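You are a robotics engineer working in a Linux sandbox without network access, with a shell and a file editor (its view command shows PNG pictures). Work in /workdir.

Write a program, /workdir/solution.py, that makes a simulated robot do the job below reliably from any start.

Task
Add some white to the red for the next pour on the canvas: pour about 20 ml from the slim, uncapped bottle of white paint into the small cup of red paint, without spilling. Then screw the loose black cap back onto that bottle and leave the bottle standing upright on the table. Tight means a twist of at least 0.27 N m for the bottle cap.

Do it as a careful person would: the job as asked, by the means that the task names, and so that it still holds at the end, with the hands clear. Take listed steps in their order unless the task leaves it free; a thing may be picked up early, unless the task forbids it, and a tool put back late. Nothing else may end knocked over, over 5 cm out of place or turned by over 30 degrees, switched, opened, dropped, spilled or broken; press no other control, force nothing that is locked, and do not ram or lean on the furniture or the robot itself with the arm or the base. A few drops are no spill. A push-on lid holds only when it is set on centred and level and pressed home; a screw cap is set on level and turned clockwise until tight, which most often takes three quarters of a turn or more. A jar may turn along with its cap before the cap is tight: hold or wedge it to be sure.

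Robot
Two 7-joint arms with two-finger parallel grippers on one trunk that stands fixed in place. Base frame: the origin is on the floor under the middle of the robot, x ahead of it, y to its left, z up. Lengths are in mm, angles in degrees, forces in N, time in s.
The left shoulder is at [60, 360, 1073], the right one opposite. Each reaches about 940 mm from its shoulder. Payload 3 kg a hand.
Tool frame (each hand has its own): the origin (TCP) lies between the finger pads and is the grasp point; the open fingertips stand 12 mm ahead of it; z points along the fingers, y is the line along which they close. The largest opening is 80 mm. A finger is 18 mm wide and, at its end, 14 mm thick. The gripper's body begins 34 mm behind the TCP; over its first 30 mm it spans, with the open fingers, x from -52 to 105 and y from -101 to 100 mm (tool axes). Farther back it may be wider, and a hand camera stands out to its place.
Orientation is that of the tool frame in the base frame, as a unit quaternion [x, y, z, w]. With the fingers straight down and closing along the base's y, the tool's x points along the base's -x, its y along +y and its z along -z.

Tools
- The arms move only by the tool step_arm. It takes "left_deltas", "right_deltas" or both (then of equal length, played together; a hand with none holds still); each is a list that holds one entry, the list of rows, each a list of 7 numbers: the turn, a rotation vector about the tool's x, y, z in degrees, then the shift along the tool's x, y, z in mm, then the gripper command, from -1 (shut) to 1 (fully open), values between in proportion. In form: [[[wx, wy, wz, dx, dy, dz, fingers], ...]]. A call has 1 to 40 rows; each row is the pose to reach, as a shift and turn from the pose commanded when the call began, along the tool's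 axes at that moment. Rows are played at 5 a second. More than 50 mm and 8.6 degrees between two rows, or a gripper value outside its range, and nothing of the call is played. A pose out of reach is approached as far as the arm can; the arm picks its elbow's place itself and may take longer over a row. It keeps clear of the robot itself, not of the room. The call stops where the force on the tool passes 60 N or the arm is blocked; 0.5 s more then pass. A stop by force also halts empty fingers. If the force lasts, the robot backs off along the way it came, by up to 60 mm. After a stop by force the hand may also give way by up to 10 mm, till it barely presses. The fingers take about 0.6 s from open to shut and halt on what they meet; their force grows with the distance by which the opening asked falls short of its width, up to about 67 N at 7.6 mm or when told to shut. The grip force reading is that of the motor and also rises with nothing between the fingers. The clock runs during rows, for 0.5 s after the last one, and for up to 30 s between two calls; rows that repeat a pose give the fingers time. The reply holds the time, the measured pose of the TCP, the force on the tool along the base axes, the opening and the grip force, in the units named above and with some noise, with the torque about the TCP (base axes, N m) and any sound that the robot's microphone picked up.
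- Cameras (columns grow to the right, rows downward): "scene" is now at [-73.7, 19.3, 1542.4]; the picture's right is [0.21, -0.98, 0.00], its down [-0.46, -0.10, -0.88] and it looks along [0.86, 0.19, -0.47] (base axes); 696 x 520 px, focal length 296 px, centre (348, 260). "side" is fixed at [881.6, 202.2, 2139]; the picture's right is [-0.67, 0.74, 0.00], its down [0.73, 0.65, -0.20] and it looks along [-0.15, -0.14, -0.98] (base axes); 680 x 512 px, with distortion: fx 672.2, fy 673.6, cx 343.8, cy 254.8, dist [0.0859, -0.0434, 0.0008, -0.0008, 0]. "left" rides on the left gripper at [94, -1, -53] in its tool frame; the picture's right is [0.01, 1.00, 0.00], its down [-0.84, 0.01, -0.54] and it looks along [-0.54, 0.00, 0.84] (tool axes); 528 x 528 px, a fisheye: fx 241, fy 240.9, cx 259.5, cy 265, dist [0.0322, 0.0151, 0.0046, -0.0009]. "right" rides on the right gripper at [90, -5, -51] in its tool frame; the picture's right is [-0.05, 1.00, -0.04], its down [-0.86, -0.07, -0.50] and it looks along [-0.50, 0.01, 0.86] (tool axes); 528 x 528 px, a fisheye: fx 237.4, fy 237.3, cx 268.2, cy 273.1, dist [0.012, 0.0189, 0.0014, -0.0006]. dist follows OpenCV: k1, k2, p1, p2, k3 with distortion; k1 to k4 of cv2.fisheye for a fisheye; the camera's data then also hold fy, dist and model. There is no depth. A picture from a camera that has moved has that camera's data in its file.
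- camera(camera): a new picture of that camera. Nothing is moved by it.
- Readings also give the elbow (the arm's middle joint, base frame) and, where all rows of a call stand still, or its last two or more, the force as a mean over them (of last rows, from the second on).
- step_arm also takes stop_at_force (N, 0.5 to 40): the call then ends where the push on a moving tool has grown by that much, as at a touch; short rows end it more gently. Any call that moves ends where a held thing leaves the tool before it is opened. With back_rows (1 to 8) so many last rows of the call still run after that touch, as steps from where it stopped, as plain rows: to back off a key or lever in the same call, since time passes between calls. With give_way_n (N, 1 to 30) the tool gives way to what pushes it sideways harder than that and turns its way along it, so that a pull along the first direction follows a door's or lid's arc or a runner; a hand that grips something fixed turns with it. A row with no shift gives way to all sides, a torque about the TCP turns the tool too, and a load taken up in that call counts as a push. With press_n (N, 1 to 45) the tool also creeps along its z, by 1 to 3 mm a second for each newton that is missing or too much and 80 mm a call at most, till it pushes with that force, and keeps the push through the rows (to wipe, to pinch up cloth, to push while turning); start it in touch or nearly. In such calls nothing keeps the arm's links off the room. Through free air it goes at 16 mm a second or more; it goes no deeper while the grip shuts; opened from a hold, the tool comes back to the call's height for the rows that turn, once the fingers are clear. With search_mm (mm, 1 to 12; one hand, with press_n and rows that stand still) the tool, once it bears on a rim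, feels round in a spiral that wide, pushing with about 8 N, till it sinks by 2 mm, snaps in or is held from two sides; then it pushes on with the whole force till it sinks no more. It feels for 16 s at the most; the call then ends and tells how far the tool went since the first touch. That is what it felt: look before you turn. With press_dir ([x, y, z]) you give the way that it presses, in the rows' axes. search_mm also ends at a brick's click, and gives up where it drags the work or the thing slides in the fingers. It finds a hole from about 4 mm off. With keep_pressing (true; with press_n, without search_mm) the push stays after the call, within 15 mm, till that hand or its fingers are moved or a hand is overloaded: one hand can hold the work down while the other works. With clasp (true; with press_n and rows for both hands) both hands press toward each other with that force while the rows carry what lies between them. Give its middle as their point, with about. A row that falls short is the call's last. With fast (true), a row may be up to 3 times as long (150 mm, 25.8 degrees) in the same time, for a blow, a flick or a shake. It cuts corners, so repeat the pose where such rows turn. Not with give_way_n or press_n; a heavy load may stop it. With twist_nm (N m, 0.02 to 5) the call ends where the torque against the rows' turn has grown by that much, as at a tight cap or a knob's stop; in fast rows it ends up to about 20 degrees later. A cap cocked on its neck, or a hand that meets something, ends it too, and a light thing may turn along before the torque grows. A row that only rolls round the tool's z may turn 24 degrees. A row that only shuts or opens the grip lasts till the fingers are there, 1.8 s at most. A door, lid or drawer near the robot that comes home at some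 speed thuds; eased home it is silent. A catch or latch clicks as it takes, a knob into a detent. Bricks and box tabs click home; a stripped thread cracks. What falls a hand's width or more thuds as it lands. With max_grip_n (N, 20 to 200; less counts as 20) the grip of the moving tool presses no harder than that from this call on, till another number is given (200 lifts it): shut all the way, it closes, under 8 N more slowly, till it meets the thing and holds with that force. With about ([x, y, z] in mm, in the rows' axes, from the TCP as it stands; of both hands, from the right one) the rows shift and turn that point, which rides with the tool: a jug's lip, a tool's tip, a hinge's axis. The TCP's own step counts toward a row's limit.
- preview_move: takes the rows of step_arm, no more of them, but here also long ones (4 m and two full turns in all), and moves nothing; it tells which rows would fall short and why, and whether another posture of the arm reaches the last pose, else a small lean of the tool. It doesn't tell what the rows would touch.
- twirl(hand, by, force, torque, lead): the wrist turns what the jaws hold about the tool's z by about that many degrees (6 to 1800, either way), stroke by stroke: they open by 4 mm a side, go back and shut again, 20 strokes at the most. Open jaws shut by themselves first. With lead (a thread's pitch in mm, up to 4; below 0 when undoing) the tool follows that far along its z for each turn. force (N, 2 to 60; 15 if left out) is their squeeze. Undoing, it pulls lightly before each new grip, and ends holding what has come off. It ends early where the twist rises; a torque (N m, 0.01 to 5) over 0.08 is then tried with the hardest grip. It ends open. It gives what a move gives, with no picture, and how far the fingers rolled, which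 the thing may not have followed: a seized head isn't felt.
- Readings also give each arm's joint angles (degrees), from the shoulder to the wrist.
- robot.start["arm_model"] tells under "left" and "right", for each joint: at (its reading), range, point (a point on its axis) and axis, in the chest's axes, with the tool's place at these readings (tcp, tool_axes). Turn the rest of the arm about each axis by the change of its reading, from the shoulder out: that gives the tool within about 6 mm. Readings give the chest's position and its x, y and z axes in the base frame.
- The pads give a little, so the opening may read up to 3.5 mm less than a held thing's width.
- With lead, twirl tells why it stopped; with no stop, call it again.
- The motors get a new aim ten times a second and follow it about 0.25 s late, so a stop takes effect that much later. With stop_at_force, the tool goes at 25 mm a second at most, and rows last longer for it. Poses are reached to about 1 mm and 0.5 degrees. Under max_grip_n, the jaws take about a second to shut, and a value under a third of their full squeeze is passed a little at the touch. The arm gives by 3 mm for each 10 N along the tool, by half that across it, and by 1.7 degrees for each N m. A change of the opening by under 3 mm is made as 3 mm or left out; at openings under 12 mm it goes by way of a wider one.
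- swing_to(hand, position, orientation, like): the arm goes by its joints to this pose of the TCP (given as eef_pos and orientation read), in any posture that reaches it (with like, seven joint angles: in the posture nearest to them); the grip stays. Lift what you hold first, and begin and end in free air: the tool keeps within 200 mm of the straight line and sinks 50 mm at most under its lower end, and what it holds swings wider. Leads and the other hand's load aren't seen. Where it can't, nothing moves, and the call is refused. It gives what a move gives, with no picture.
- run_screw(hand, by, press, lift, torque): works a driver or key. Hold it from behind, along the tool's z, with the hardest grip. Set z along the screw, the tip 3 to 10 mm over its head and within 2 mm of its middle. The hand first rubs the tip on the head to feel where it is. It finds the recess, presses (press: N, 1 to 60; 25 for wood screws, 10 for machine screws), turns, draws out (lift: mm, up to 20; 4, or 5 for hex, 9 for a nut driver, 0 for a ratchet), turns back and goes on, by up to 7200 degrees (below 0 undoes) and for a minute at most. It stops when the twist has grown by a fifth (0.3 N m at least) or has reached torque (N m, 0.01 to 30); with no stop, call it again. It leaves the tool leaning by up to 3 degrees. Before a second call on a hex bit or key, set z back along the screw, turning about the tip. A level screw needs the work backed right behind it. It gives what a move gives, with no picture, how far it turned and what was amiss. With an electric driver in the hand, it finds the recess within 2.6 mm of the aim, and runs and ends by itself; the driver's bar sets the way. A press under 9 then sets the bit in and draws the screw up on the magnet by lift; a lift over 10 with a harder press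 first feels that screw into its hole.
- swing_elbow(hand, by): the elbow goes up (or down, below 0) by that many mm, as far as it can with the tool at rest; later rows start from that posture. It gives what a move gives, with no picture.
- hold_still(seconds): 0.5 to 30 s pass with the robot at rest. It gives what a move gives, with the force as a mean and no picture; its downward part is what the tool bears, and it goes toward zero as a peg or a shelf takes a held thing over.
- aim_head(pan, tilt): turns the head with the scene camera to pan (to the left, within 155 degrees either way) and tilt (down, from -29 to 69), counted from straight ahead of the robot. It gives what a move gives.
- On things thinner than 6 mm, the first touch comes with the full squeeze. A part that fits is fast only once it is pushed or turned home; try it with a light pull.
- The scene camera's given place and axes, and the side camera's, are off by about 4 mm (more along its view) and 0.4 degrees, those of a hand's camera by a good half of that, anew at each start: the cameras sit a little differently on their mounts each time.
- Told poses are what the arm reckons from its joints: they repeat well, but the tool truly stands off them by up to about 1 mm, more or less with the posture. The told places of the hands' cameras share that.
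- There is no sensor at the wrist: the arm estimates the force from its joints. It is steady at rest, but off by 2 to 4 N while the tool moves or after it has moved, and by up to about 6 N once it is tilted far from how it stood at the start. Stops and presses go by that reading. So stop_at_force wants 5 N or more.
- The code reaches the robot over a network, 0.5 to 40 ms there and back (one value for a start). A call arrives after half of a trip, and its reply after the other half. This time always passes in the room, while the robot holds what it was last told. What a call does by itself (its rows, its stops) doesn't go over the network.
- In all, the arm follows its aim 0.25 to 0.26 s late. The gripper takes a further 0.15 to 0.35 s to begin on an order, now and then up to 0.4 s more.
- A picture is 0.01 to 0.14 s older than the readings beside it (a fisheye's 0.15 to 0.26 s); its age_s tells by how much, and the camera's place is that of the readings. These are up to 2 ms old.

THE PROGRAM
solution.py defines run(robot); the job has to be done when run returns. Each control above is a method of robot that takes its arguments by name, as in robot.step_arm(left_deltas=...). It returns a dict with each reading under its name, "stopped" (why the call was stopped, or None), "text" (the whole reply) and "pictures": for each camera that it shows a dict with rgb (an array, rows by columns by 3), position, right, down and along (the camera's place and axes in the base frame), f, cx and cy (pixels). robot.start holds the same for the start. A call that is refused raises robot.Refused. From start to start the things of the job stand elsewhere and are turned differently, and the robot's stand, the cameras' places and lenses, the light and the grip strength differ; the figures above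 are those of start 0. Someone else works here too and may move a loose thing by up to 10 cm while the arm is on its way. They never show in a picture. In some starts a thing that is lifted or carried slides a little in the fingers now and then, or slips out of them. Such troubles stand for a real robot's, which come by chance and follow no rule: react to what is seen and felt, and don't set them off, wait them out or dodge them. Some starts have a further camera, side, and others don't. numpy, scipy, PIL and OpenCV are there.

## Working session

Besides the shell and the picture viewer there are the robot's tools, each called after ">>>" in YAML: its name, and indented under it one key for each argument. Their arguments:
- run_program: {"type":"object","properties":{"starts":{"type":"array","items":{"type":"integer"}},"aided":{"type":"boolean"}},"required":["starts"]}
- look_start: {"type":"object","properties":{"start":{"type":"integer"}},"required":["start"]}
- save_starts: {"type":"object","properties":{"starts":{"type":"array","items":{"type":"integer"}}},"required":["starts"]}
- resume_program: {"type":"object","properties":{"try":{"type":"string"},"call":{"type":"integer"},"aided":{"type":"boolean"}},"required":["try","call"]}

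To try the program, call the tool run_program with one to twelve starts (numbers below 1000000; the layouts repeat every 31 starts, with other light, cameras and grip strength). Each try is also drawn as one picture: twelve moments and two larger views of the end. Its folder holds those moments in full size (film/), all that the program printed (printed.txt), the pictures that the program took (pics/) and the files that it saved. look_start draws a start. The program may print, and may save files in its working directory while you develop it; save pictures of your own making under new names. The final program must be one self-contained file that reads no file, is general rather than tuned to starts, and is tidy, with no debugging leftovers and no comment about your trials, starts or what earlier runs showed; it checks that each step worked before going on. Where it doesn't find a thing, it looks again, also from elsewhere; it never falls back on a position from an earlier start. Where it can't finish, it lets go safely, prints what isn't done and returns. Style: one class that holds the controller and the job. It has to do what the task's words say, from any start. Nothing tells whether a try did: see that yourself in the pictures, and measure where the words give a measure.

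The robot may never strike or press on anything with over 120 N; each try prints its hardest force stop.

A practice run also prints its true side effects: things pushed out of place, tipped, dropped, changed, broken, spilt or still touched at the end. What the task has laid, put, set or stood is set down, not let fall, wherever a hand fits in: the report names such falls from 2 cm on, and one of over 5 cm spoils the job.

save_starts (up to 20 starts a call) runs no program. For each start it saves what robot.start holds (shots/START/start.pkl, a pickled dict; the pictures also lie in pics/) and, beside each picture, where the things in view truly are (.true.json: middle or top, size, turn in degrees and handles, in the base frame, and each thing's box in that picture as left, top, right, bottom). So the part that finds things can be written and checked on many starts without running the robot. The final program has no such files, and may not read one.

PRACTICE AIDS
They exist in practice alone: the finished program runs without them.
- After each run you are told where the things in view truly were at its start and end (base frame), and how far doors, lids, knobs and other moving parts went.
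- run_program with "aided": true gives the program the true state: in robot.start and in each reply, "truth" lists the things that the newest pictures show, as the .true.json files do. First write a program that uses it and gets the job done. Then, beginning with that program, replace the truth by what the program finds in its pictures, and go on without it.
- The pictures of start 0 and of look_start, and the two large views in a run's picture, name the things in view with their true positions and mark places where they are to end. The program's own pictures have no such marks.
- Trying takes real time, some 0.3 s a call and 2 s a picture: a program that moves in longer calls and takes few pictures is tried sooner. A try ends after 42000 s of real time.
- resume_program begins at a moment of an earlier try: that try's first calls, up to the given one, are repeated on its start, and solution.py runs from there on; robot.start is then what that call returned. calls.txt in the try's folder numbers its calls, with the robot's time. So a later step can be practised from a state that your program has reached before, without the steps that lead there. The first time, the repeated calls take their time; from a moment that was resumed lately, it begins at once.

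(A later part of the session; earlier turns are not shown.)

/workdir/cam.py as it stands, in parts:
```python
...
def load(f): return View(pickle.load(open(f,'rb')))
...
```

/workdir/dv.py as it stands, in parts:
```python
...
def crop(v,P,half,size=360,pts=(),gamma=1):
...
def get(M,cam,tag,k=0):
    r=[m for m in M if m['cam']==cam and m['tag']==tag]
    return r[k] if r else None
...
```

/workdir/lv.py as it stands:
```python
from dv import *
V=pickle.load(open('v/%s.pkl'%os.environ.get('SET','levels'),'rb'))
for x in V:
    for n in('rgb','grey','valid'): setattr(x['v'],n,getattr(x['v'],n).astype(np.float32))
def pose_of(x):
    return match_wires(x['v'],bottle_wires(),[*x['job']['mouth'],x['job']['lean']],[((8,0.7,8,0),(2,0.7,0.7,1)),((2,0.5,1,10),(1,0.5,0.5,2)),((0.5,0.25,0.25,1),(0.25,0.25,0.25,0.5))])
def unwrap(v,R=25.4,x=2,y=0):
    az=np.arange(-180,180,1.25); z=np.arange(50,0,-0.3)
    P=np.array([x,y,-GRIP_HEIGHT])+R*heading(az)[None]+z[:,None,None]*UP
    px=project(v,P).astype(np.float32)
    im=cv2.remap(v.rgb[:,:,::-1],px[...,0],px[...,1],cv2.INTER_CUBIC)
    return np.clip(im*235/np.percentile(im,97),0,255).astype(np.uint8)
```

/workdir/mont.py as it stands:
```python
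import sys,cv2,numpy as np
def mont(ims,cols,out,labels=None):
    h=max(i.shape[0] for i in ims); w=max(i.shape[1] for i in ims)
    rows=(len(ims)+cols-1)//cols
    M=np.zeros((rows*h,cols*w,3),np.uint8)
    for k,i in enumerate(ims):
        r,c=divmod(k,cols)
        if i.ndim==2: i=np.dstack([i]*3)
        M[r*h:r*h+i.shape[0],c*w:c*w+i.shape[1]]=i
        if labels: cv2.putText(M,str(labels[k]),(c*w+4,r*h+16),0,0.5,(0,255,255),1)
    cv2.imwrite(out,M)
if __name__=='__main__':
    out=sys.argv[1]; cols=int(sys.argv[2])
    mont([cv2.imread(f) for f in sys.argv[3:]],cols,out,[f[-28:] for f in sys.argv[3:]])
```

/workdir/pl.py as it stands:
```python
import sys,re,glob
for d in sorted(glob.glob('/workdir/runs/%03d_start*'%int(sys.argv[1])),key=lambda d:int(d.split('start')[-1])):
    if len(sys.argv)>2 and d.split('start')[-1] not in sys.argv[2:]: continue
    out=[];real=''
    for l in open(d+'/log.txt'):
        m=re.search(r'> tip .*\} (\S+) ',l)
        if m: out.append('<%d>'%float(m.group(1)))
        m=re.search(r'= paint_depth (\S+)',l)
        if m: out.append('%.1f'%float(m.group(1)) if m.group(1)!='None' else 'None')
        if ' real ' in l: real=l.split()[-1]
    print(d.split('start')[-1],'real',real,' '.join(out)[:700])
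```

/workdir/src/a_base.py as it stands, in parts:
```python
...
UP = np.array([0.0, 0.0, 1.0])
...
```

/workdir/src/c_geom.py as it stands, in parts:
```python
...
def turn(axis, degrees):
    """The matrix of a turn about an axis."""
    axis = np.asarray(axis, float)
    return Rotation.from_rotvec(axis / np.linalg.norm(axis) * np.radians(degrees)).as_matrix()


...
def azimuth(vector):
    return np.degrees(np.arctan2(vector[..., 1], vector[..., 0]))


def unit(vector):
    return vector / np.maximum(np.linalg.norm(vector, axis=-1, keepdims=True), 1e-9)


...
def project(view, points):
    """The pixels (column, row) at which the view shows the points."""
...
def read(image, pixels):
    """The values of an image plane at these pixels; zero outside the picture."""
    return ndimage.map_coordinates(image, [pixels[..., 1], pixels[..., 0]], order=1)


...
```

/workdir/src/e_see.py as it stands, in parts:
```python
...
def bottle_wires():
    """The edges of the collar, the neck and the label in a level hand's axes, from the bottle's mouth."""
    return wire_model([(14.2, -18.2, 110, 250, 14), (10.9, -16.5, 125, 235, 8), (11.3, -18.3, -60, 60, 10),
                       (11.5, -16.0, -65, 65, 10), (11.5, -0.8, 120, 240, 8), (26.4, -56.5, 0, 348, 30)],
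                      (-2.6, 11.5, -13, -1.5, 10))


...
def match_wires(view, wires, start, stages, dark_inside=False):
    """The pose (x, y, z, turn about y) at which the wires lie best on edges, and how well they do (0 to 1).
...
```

View /workdir/v/c4.png

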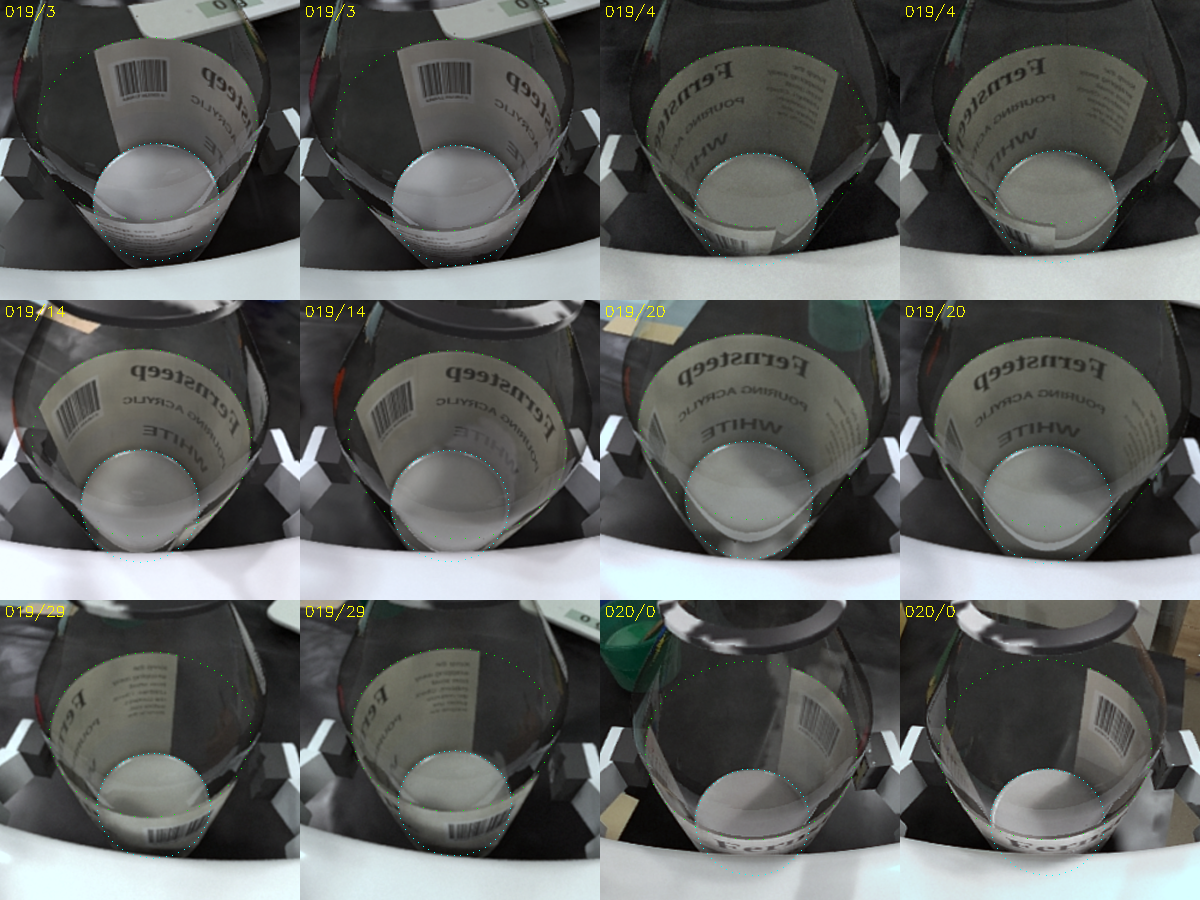

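```bash
cd /workdir && cat > t28.py <<'E'
from dv import *
D=pickle.load(open('v/neck.pkl','rb'))
def white(x):
    low=unit(-x['F'][2]*[1,1,0]); rgb=x['v'].rgb.astype(np.float32)
    def col(z,r):
        px=project(x['v'],x['mouth']+z[:,None,None]*UP+r*low+np.cross(UP,low)*np.linspace(-3,3,13)[:,None])
        c=np.log(np.stack([read(rgb[...,c],px) for c in range(3)],-1).mean(1)+20)
        return c.min(-1)-2*np.ptp(c,axis=-1)
    return col(np.arange(-13,-1.9,0.5),9.3),np.median(col(np.arange(-44,-30.),19))
drop={'020/0':(36.3,11.8),'020/2':(31.5,14.0),'020/3':(33.7,12.5),'020/4':(33.3,11.0),'020/11':(30,16),'020/12':(34.5,12.3),'020/16':(30,12.3),'020/20':(36.8,13.2),'020/22':(37.3,12.3),'020/25':(37.3,14.7),'020/27':(36.7,15.2),
 '023/27':(36.9,6.1),'023/58':(36.5,10.6),'023/89':(31,10.4),'023/120':(30,14.2),'023/151':(34.3,7.2),'023/182':(36.5,21.2),'023/213':(33.4,6.5),'023/244':(33.7,6.0)}
S=[]
for r in sorted({x['run'] for x in D}):
    X=[x for x in D if x['run']==r and x['k']==1 and x['tilt']>89.3]
    W=[white(x) for x in X]; th=np.array([x['tilt'] for x in X]); t=np.array([x['t'] for x in X])
    f=np.array([(w>np.maximum(W[0][0]+0.15,ref-0.45)).mean() for w,ref in W])
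    i=np.argmax(f>0.5); on=th[i]-(f[i]-0.5)*1.2
    sel=[j for j in range(len(f)) if (j==0 or th[j]-th[j-1]>0.2) and abs(th[j]-on)<3]
    print(r,'on %.1f end %.1f'%(on,th[-1]),drop.get(r),' '.join('%.0f'%(f[j]*10) for j in sel),'| before',np.percentile(W[0][0]-W[0][1],[50,95]),'after',np.percentile(W[i+3][0]-W[i+3][1],[10,50]))
    if r in drop: S.append((r,t,th,on,*drop[r]))
pickle.dump(S,open('v/on.pkl','wb'))
E
python3 t28.py
cat > t30.py <<'E'
from dv import *
S=pickle.load(open('v/on.pkl','rb'))
def flow(d,p,dt=0.1):
    v=0
    for x in d: v+=dt*p[2]*(max(p[0]*(x-p[1])-v,0)/10)**p[3]
    return v
def sched(t,th):
    tt=np.arange(t[0],t[-1]+0.9,0.1); return th[np.clip(np.searchsorted(t-0.9,tt)-1,0,None)]
L=np.array([s[4] for s in S]); ON=np.array([s[3] for s in S]); c=np.polyfit(L-34,ON,1); print('on~level',c,(ON-np.polyval(c,L-34)).round(1))
for w in (1,0.7,0.5,0):
  for n in (1,2):
    f=lambda p:np.array([flow(sched(s[1],s[2])-w*s[3]-(1-w)*np.polyval(c,s[4]-34),[*p,n])-2.05*s[5] for s in S])
    r=least_squares(f,[5.5,0.5,2]); print(w,n,r.x,'sd %.2f'%r.fun.std(),r.fun.round(0))
    if w==1: print([[round(flow([d]*int(T*10),[*r.x,n]),1) for T in(1,2,4,6,8)] for d in (3,4,5,6)])
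E
python3 t30.py
```

```text
020/0 on 92.1 end 98.2 (36.3, 11.8) 0 0 3 9 10 10 10 | before [-0.8  -0.77] after [0.01 0.03]
020/11 on 95.0 end 101.5 (30, 16) 0 0 0 9 10 9 | before [-0.36 -0.23] after [-0.05  0.03]
020/12 on 93.7 end 99.8 (34.5, 12.3) 0 0 2 7 10 10 | before [-1.15 -0.31] after [-0.04  0.02]
020/16 on 94.9 end 101.1 (30, 12.3) 1 1 3 7 10 10 | before [-0.43 -0.29] after [-0.06  0.08]
020/2 on 96.3 end 103.2 (31.5, 14.0) 0 1 3 7 8 8 | before [-0.63 -0.12] after [-0.04 -0.01]
020/20 on 93.3 end 99.4 (36.8, 13.2) 0 0 3 6 10 10 | before [-1.14 -0.78] after [0.01 0.06]
020/22 on 93.4 end 98.7 (37.3, 12.3) 0 0 4 10 10 10 | before [-0.86 -0.72] after [-0.1   0.03]
020/25 on 92.7 end 99.0 (37.3, 14.7) 0 0 0 6 10 10 | before [-0.52 -0.49] after [-0.17 -0.02]
020/27 on 92.6 end 98.7 (36.7, 15.2) 0 0 3 8 10 10 | before [-1.35 -0.42] after [-0.26 -0.15]
020/3 on 88.9 end 99.7 (33.7, 12.5) 0 0 0 | before [-0.5  -0.39] after [-0.27 -0.16]
020/4 on 94.0 end 100.4 (33.3, 11.0) 0 0 3 9 10 10 | before [-0.92 -0.66] after [-0.04  0.06]
020/7 on 94.3 end 100.0 None 0 0 4 10 10 10 | before [-0.4  -0.39] after [0.34 0.38]
023/120 on 95.2 end 102.3 (30, 14.2) 0 2 1 10 9 10 | before [-1.49 -0.36] after [-0.21 -0.05]
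023/151 on 93.3 end 98.9 (34.3, 7.2) 0 0 0 10 10 10 | before [-0.57 -0.54] after [-0.17 -0.03]
023/182 on 93.3 end 104.1 (36.5, 21.2) 0 0 4 10 10 10 | before [-1.69 -1.31] after [-0.31 -0.13]
023/213 on 93.0 end 98.8 (33.4, 6.5) 0 0 0 6 10 10 10 | before [-0.65 -0.57] after [-0.45 -0.22]
023/244 on 94.0 end 98.2 (33.7, 6.0) 0 0 1 6 10 10 | before [-0.4  -0.35] after [0.02 0.15]
023/27 on 92.8 end 97.5 (36.9, 6.1) 0 2 10 9 9 | before [-1.44 -0.45] after [-0.25 -0.12]
023/58 on 93.1 end 99.5 (36.5, 10.6) 0 0 6 10 10 10 | before [-0.73 -0.69] after [-0.07  0.02]
023/89 on 94.6 end 100.5 (31, 10.4) 0 0 3 9 10 10 | before [-0.34 -0.16] after [-0.05  0.04]
on~level [-0.32 93.55] [-0.8  0.2  0.4  0.1  1.9  0.6  0.9  0.2 -0.1 -4.7  0.3  0.4 -0.1  0.5 -0.8  0.4  0.2  0.4  0.1]
1 1 [1083.83  -14.9     0.  ] sd 4.32 [-2. -5.  0.  4.  3. -2. -2. -5. -7.  7.  3. -1.  4. -7.  6.  5.  3. -2.  1.]
[[np.float64(0.9), np.float64(1.7), np.float64(3.4), np.float64(5.2), np.float64(6.9)], [np.float64(0.9), np.float64(1.8), np.float64(3.6), np.float64(5.5), np.float64(7.3)], [np.float64(1.0), np.float64(1.9), np.float64(3.8), np.float64(5.8), np.float64(7.7)], [np.float64(1.0), np.float64(2.0), np.float64(4.0), np.float64(6.0), np.float64(8.1)]]
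1 2 [190.04 -33.06   0.  ] sd 4.33 [-2. -5.  0.  4.  3. -2. -2. -5. -8.  7.  3. -1.  4. -7.  6.  5.  3. -2.  1.]
[[np.float64(0.9), np.float64(1.7), np.float64(3.4), np.float64(5.1), np.float64(6.8)], [np.float64(0.9), np.float64(1.8), np.float64(3.6), np.float64(5.4), np.float64(7.2)], [np.float64(1.0), np.float64(1.9), np.float64(3.8), np.float64(5.7), np.float64(7.6)], [np.float64(1.0), np.float64(2.0), np.float64(4.0), np.float64(6.0), np.float64(8.0)]]
0.7 1 [751.62  -9.19   0.  ] sd 4.09 [-3. -6.  0.  4.  4. -3. -2. -5. -8.  7.  3. -1.  4. -4.  6.  5.  3. -2.  1.]
0.7 2 [135.34 -20.88   0.  ] sd 4.09 [-3. -6.  0.  4.  4. -3. -2. -5. -8.  7.  3. -1.  4. -4.  6.  5.  2. -2.  1.]
0.5 1 [ 4.51 -1.52  1.03] sd 4.15 [-4. -7. -1.  1.  4. -3. -3. -5. -8.  7.  2. -2.  5.  0.  6.  4.  4.  1.  1.]
0.5 2 [ 78.81 -16.8    0.  ] sd 3.92 [-4. -6.  0.  3.  5. -3. -2. -5. -8.  5.  3. -1.  4. -2.  5.  5.  2. -2.  1.]
0 1 [ 4.16 -1.19  1.47] sd 4.12 [-5. -7. -0.  1.  7. -2. -1. -4. -8. -3.  2. -1.  5.  0.  5.  5.  4.  2.  1.]
0 2 [  9.52 -15.11   0.  ] sd 3.99 [-4. -6.  0.  3.  7. -2. -1. -4. -8. -2.  3. -1.  4. -2.  5.  5.  3. -1.  1.]/workdir/t30.py:5: RuntimeWarning: overflow encountered in scalar power
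  for x in d: v+=dt*p[2]*(max(p[0]*(x-p[1])-v,0)/10)**p[3]
```

```bash
cd /workdir && python3 - <<'E'
s=open('t28.py').read()
s=s.replace("        return c.min(-1)-2*np.ptp(c,axis=-1)\n    return col(np.arange(-13,-1.9,0.5),9.3),np.median(col(np.arange(-44,-30.),19))",
"        return c\n    c=col(np.arange(-13,-1.9,0.5),9.3)-np.median(col(np.arange(-44,-30.),19),0)\n    return c.min(-1)-2*np.ptp(c,axis=-1),0")
open('t28.py','w').write(s)
E
python3 t28.py | cut -c1-130; sed -i 's/round(flow(\[d\]\*int(T\*10),\[\*r.x,n\]),1)/round(float(flow([d]*int(T*10),[*r.x,n])),1)/' t30.py; python3 t30.py
cat > t31.py <<'E'
from dv import *
D=pickle.load(open('v/neck.pkl','rb')); ims=[];lab=[]
for r in ('020/3','020/2','020/11','020/27','023/151','023/213','020/7','020/25'):
    x=[x for x in D if x['run']==r and x['tilt']>95.5][0]; x['v'].rgb=x['v'].rgb.astype(np.float32); low=unit(-x['F'][2]*[1,1,0])
    ims.append(crop(x['v'],[4,-5,70],130,300,[x['mouth']+z[:,None,None]*UP+rr*low+np.cross(UP,low)*np.linspace(-3,3,3)[:,None] for z,rr in((np.arange(-13,-1.9,0.5),9.3),(np.arange(-44,-30.),19))])); lab.append(r+' %.0f'%azimuth(low))
mont(ims,4,'v/c5.png',lab)
E
python3 t31.py
```

```text
020/0 on 92.1 end 98.2 (36.3, 11.8) 0 0 3 9 10 10 10 | before [-0.83 -0.79] after [-0.03  0.  ]
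020/11 on 94.8 end 101.5 (30, 16) 0 0 3 10 10 10 | before [-0.77 -0.56] after [-0.08  0.02]
020/12 on 93.9 end 99.8 (34.5, 12.3) 0 0 0 6 9 10 10 | before [-1.63 -0.77] after [-0.39 -0.28]
020/16 on 95.2 end 101.1 (30, 12.3) 0 0 0 5 10 10 10 | before [-0.65 -0.51] after [-0.26  0.07]
020/2 on 96.1 end 103.2 (31.5, 14.0) 0 0 3 8 10 10 | before [-0.94 -0.35] after [-0.15 -0.09]
020/20 on 93.3 end 99.4 (36.8, 13.2) 0 0 1 6 10 10 | before [-1.27 -0.92] after [0.   0.05]
020/22 on 93.4 end 98.7 (37.3, 12.3) 0 0 4 10 10 10 | before [-0.99 -0.86] after [-0.1   0.03]
020/25 on 93.4 end 99.0 (37.3, 14.7) 0 0 4 10 10 10 | before [-0.97 -0.87] after [-0.12 -0.02]
020/27 on 92.7 end 98.7 (36.7, 15.2) 0 0 1 7 9 9 | before [-1.6 -0.7] after [-0.43 -0.25]
020/3 on 91.2 end 99.7 (33.7, 12.5) 0 0 9 10 10 | before [-0.57 -0.46] after [-0.33 -0.12]
020/4 on 94.0 end 100.4 (33.3, 11.0) 0 0 3 9 10 10 | before [-1.02 -0.73] after [-0.07  0.02]
020/7 on 93.5 end 100.0 None 0 0 4 10 10 10 | before [-0.41 -0.39] after [0.26 0.28]
023/120 on 95.7 end 102.3 (30, 14.2) 0 0 6 10 10 10 | before [-2.18 -1.05] after [-0.39 -0.25]
023/151 on 93.8 end 98.9 (34.3, 7.2) 0 0 0 5 10 10 | before [-1.06 -0.99] after [-0.13  0.03]
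023/182 on 93.5 end 104.1 (36.5, 21.2) 0 0 3 8 8 10 | before [-2.   -1.63] after [-0.41 -0.26]
023/213 on 93.7 end 98.8 (33.4, 6.5) 0 0 0 2 7 10 10 | before [-0.97 -0.94] after [-0.22 -0.09]
023/244 on 93.8 end 98.2 (33.7, 6.0) 0 0 0 7 10 10 | before [-0.82 -0.76] after [-0.17 -0.03]
023/27 on 93.0 end 97.5 (36.9, 6.1) 0 2 7 10 10 | before [-1.71 -0.73] after [-0.34 -0.23]
023/58 on 93.4 end 99.5 (36.5, 10.6) 0 0 3 10 10 10 | before [-1.07 -1.01] after [-0.06  0.06]
023/89 on 94.8 end 100.5 (31, 10.4) 0 0 0 4 9 10 10 | before [-1.   -0.76] after [-0.36 -0.26]
on~level [-0.32 93.84] [-1.  -0.3  0.2  0.   1.5  0.3  0.6  0.6 -0.3 -2.7 -0.   0.6  0.1  0.4 -0.4 -0.1  0.1  0.4  0. ]
1 1 [ 4.6  -1.12  1.32] sd 4.17 [-1. -6. -1.  1.  1. -3. -3. -7. -7.  9.  3. -3.  4.  0.  6.  5.  3. -0.  1.]
[[2.4, 4.4, 7.8, 10.4, 12.4], [2.9, 5.5, 9.7, 12.9, 15.4], [3.5, 6.6, 11.6, 15.5, 18.4], [4.1, 7.7, 13.5, 18.0, 21.4]]
1 2 [ 4.6  -3.37  0.31] sd 4.18 [-1. -6. -1.  1.  1. -3. -3. -7. -7.  9.  3. -3.  4.  0.  6.  5.  3.  0.  1.]
[[2.5, 4.6, 7.9, 10.4, 12.4], [3.3, 6.0, 10.1, 13.2, 15.6], [4.2, 7.5, 12.6, 16.2, 19.0], [5.2, 9.2, 15.2, 19.4, 22.4]]
0.7 1 [ 4.79 -0.72  1.44] sd 3.81 [-3. -6. -1.  1.  4. -3. -3. -6. -8.  6.  3. -2.  4.  2.  5.  4.  3.  0.  1.]
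0.7 2 [ 4.75 -2.61  0.4 ] sd 3.82 [-3. -6. -1.  1.  4. -2. -3. -6. -8.  6.  3. -2.  4.  2.  5.  4.  3.  0.  1.]
0.5 1 [ 4.74 -0.71  1.5 ] sd 3.74 [-4. -6. -1.  1.  5. -2. -2. -5. -8.  3.  3. -2.  4.  2.  5.  4.  3.  1.  1.]
0.5 2 [ 4.69 -2.42  0.47] sd 3.75 [-4. -6. -1.  1.  5. -2. -2. -5. -8.  3.  3. -2.  4.  2.  5.  4.  3.  1.  1.]
0 1 [ 4.16 -1.55  1.42] sd 4.11 [-5. -7. -0.  1.  7. -2. -1. -4. -8. -3.  2. -1.  5.  0.  5.  5.  4.  2.  1.]
0 2 [  9.6  -15.42   0.  ] sd 3.98 [-4. -6.  0.  3.  7. -2. -1. -4. -8. -2.  3. -1.  4. -2.  5.  5.  3. -1.  1.]/workdir/t30.py:5: RuntimeWarning: overflow encountered in scalar power
  for x in d: v+=dt*p[2]*(max(p[0]*(x-p[1])-v,0)/10)**p[3]
```

View /workdir/v/c5.png

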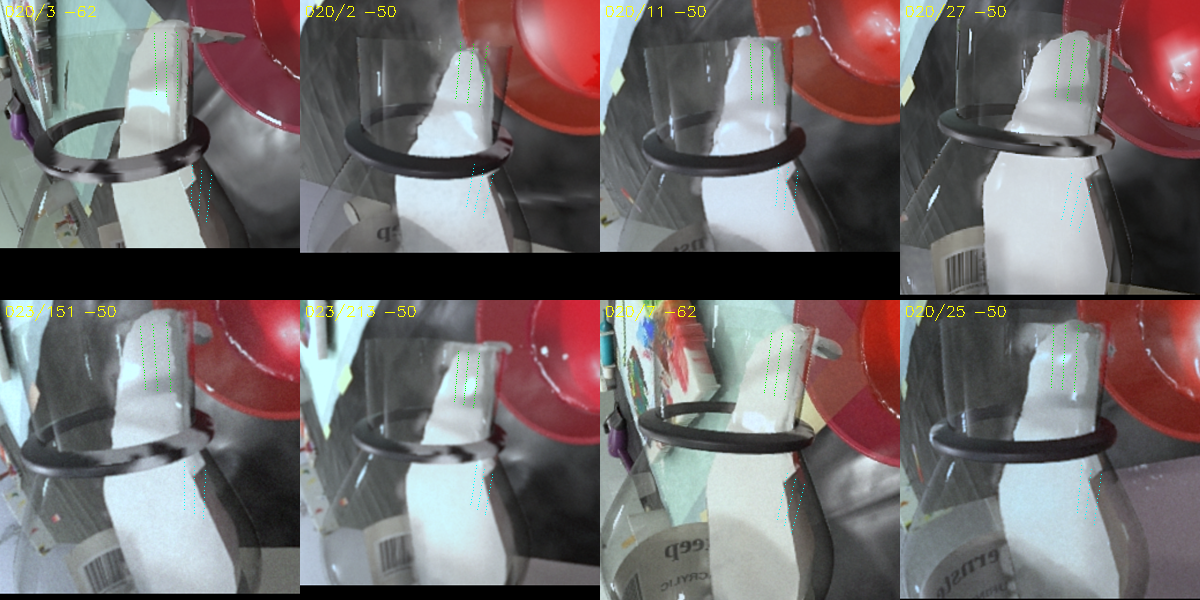

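```bash
cd /workdir && sed -i 's/np.arange(-44,-30.),19/np.arange(-44,-28.),11/' t28.py && python3 - <<'E'
s=open('/workdir/t28.py').read()
s=s.replace("    if r in drop: S","    if r[:3]=='020' and any(x['run']==r and x['k']==2 for x in D): print('   two tippings'); continue\n    if r in drop: S")
open('/workdir/t28.py','w').write(s)
E
python3 t28.py | cut -c1-130;  python3 t30.py 2>/dev/null; python3 pl.py 20 11 25 27
```

```text
020/0 on 92.2 end 98.2 (36.3, 11.8) 0 0 2 8 10 10 10 | before [-1.1  -1.07] after [-0.26 -0.23]
020/11 on 95.1 end 101.5 (30, 16) 0 0 1 8 9 10 10 | before [-0.92 -0.71] after [-0.36 -0.24]
020/12 on 93.9 end 99.8 (34.5, 12.3) 0 0 0 6 9 10 10 | before [-1.71 -0.87] after [-0.4  -0.28]
020/16 on 95.5 end 101.1 (30, 12.3) 0 0 3 9 10 10 | before [-0.89 -0.76] after [-0.09 -0.02]
020/2 on 96.2 end 103.2 (31.5, 14.0) 0 0 1 8 10 10 | before [-1.14 -0.55] after [-0.23 -0.18]
020/20 on 93.3 end 99.4 (36.8, 13.2) 0 0 0 5 10 10 10 | before [-1.38 -1.03] after [-0.03  0.02]
020/22 on 93.4 end 98.7 (37.3, 12.3) 0 0 3 10 10 10 | before [-1.09 -0.95] after [-0.12  0.01]
020/25 on 93.5 end 99.0 (37.3, 14.7) 0 0 1 8 9 9 | before [-1.15 -1.05] after [-0.31 -0.25]
020/27 on 92.7 end 98.7 (36.7, 15.2) 0 0 0 7 9 9 | before [-1.66 -0.76] after [-0.48 -0.3 ]
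   two tippings
020/3 on 94.1 end 99.7 (33.7, 12.5) 0 0 4 9 10 10 | before [-0.85 -0.75] after [-0.25 -0.14]
020/4 on 94.1 end 100.4 (33.3, 11.0) 0 0 2 8 10 10 | before [-1.08 -0.78] after [-0.09  0.  ]
020/7 on 94.3 end 100.0 None 0 1 5 10 10 10 | before [-0.42 -0.4 ] after [-0.13 -0.01]
   two tippings
023/120 on 95.7 end 102.3 (30, 14.2) 0 0 2 9 8 10 | before [-2.29 -1.16] after [-0.48 -0.37]
023/151 on 93.8 end 98.9 (34.3, 7.2) 0 0 0 4 10 10 | before [-1.13 -1.07] after [-0.41 -0.25]
023/182 on 93.5 end 104.1 (36.5, 21.2) 0 0 3 8 7 10 | before [-2.08 -1.7 ] after [-0.45 -0.3 ]
023/213 on 93.8 end 98.8 (33.4, 6.5) 0 0 0 5 9 10 | before [-1.09 -1.06] after [-0.44 -0.32]
023/244 on 94.8 end 98.2 (33.7, 6.0) 0 0 1 8 9 7 | before [-0.98 -0.93] after [-0.52 -0.41]
023/27 on 93.0 end 97.5 (36.9, 6.1) 0 2 7 10 10 | before [-1.78 -0.79] after [-0.37 -0.26]
023/58 on 93.9 end 99.5 (36.5, 10.6) 0 0 0 6 9 6 | before [-1.17 -1.12] after [-0.55 -0.43]
023/89 on 95.3 end 100.5 (31, 10.4) 0 0 3 8 10 10 | before [-1.04 -0.79] after [-0.41 -0.3 ]
on~level [-0.34 94.19] [-1.2 -0.5 -0.1 -0.1  1.2  0.1  0.3  0.5 -0.2 -0.3  0.2 -0.3  0.1 -0.6  0.5 -0.2  0.5  0.1]
1 1 [ 4.93 -0.77  1.48] sd 3.27 [-1. -5. -0.  1.  3. -2. -2. -6. -3.  4. -2.  5.  3.  6.  1.  4. -1. -1.]
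[[2.6, 4.8, 8.4, 11.0, 13.0], [3.3, 6.1, 10.6, 13.9, 16.4], [3.9, 7.3, 12.8, 16.8, 19.8], [4.6, 8.6, 15.0, 19.7, 23.3]]
1 2 [ 4.88 -2.52  0.44] sd 3.29 [-1. -5. -0.  0.  3. -2. -3. -6. -3.  3. -2.  5.  3.  6.  1.  4. -1. -1.]
[[2.9, 5.2, 8.7, 11.2, 13.1], [3.9, 7.0, 11.4, 14.5, 16.8], [5.1, 9.0, 14.4, 18.1, 20.7], [6.5, 11.2, 17.6, 21.8, 24.7]]
0.7 1 [ 4.77 -0.77  1.63] sd 3.27 [-3. -6. -0.  0.  4. -2. -2. -6. -3.  3. -2.  4.  3.  5.  2.  4. -0. -0.]
0.7 2 [ 4.73 -2.11  0.64] sd 3.28 [-3. -6. -1.  0.  4. -2. -2. -6. -3.  3. -2.  5.  3.  5.  2.  4. -0. -0.]
0.5 1 [ 4.64 -0.83  1.72] sd 3.34 [-4. -6. -1.  0.  5. -2. -2. -5. -3.  3. -2.  4.  2.  5.  2.  4.  0. -0.]
0.5 2 [ 4.61 -1.99  0.78] sd 3.35 [-4. -6. -1. -0.  5. -2. -2. -5. -3.  3. -2.  4.  2.  5.  2.  4.  0. -0.]
0 1 [ 4.23 -0.99  2.14] sd 3.70 [-6. -8. -1. -0.  7. -2. -1. -4. -4.  2. -2.  4.  1.  4.  4.  4.  2.  0.]
0 2 [ 4.22 -2.15  1.08] sd 3.71 [-6. -8. -1. -0.  7. -2. -1. -4. -4.  2. -2.  4.  1.  4.  4.  4.  2.  0.]
11 real 1653.02 <60> 21.4 <84> 22.3 <87> 22.4 22.4 <88> 22.4 22.4 <89> 22.3 22.4 <90> 22.3 22.3 <91> 22.4 22.4 <92> 22.4 22.4 <93> 22.4 22.4 <94> 22.4 22.4 <95> 22.4 22.4 <96> 22.4 22.2 <97> 22.3 22.0 <98> 21.5 20.5 <99> 20.1 18.9 <100> 18.0 17.8 <101> 16.6 16.2 15.6 <60> 14.2 <0>
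25 real 1848.79 <60> 21.4 <84> 22.1 <87> 22.2 22.1 <88> 22.3 22.3 <89> 22.3 <90> 22.3 22.2 <91> 22.4 22.3 <92> 22.3 22.3 <93> 22.3 22.4 <94> 22.5 22.5 <95> 23.6 23.5 <96> 22.6 22.6 <97> 21.7 21.1 <98> 20.5 20.0 <99> 18.9 17.9 <100> 16.6 16.3 15.3 <60> 15.1 <0>
27 real 1903.02 <60> 21.8 <84> 22.1 <87> 22.1 <88> 22.2 <89> 22.1 22.2 <90> 22.1 22.1 <91> 22.1 22.1 <92> 22.1 22.1 <93> 22.2 22.2 <94> 23.6 22.9 <95> 22.4 22.4 <96> 22.0 21.4 <97> 20.5 19.7 <98> 17.6 17.1 17.3 <99> 15.9 <60> 15.9 <84> 14.2 <98> 15.9 15.4 <99> 16.6 15.4 <100> 14.9 13.4 <60> 13.7 <0>
```

```bash
cd /workdir && cat > t32.py <<'E'
from lv import *
ST=lambda sp:[((*sp,0),(2,0.7,0.7,1)),((2,0.5,1,10),(1,0.5,0.5,2)),((0.5,0.25,0.25,1),(0.25,0.25,0.25,0.5))]
for r in sorted({x['run'] for x in V if x['run']>'020'}):
    X=[x for x in V if x['run']==r]; X=X if r=='023/213' else [X[0],X[len(X)//2],X[-1]]
    o=[]
    for x in X:
        p,s=match_wires(x['v'],bottle_wires(),[0,0,93,0],ST((8,0.7,8))); q,f=match_wires(x['v'],bottle_wires(),[12,0,75,0],ST((6,0.7,10))); o.append('%.0f/%.0f(%.0f %.0f %.0f)'%(s*100,f*100,p[0],p[2],p[3]))
    print(r,*o)
X=[x for x in V if x['run']=='023/213']
ims=[]
for x in (X[0],X[-2],X[-1]):
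    p,s=match_wires(x['v'],bottle_wires(),[0,0,93,0],ST((8,0.7,8)))
    ims.append(crop(x['v'],[0,0,55],190,400,[p[:3]+bottle_wires()[0]@turn([0,1,0],p[3]).T],0.7))
mont(ims,3,'v/c6.png')
E
python3 t32.py
```

```text
020/0 60/37(4 92 -0) 63/35(4 91 2) 71/32(1 92 0)
020/11 66/34(-1 93 0) 75/31(-0 93 0) 66/35(0 93 1)
020/12 74/33(-1 93 -1) 65/31(-0 93 -0) 66/31(0 92 0)
020/16 56/28(1 93 0) 53/26(0 93 -0) 61/27(0 92 -3)
020/2 68/31(-1 93 -1) 73/31(-1 93 -0) 67/32(-1 93 -2)
020/20 63/33(0 93 -2) 73/30(-1 94 -1) 70/31(1 93 -0)
020/22 64/23(1 93 -0) 60/27(1 93 0) 55/26(2 92 -0)
020/25 55/26(2 93 1) 63/34(0 93 0) 61/37(1 93 1)
020/27 69/32(0 93 -1) 65/40(1 93 0) 71/33(0 93 -0)
020/3 68/33(2 92 0) 69/28(2 92 0) 67/25(2 92 0)
020/4 70/38(0 93 -0) 64/31(-0 93 0) 71/31(0 93 0)
020/7 78/43(1 94 -1) 78/38(2 93 0) 79/31(2 94 0)
023/120 67/25(-0 93 0) 68/43(0 93 0) 61/32(2 92 -0)
023/151 63/36(1 93 -1) 60/34(2 92 0) 59/34(3 92 -1)
023/182 66/27(2 93 0) 66/34(1 93 0) 65/30(2 92 0)
023/213 64/37(-0 93 -0) 63/28(2 92 0) 66/30(1 92 0) 67/35(1 92 0) 69/36(1 92 0) 69/36(1 92 0) 67/33(0 92 0) 68/30(1 92 0) 69/32(1 92 0) 69/31(1 92 0) 42/28(4 93 4)
023/244 60/34(0 93 -0) 59/37(-0 93 -1) 62/32(0 93 -0)
023/27 68/32(-0 93 0) 72/38(0 93 -0) 69/33(0 92 0)
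023/58 68/35(0 93 -0) 63/34(2 93 0) 62/26(2 92 2)
023/89 69/32(0 94 -0) 62/28(2 93 0) 64/29(2 94 0)
```

View /workdir/v/c6.png

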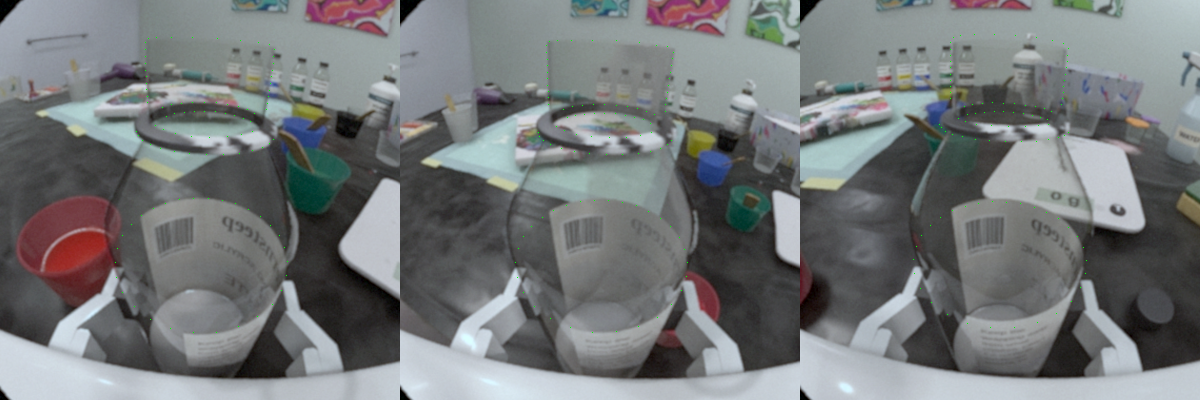

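```bash
cd /workdir && cat > t32.py <<'E'
from lv import *
import time
ST=lambda sp:[((*sp,0),(2,0.7,0.7,1)),((2,0.5,1,10),(1,0.5,0.5,2)),((0.5,0.25,0.25,1),(0.25,0.25,0.25,0.5))]
x=[x for x in V if x['run']=='023/213'][-1]
for l in (-4,0,4,8): t=time.time(); print(l,match_wires(x['v'],bottle_wires(),[0,0,93,l],ST((14,0.7,35))),time.time()-t)
t=time.time();print(match_wires(x['v'],bottle_wires(),[4,0,93,2],[((8,2,6,6),(0.5,0.5,0.35,1))]),time.time()-t,x['job']['mouth'],x['truth'],x['p'])
E
python3 t32.py
```

```text
-4 (array([ 7. ,  0. , 91.8,  4. ]), np.float64(0.5387204855672849)) 0.16014623641967773
0 (array([ 4.5 , -0.2 , 92.55,  4.  ]), np.float64(0.4206597903135884)) 0.11503911018371582
4 (array([ 9.25, -0.2 , 91.6 ,  6.  ]), np.float64(0.5503968251220831)) 0.11834859848022461
8 (array([12.25,  0.7 , 90.4 ,  5.  ]), np.float64(0.5231935843119482)) 0.11978626251220703
(array([ 7.  ,  0.  , 91.95,  4.  ]), np.float64(0.5294995669301633)) 2.531724214553833 [ 2.    0.05 92.25] {'name': 'white paint bottle', 'centre': [761.0, -151.0, 873.0], 'size': [54.0, 54.0, 153.0], 'yaw': 19.0, 'tilt': 3, 'foot_top_z': [794.0, 951.0]} [ 758.7 -150.7  855.5]
```

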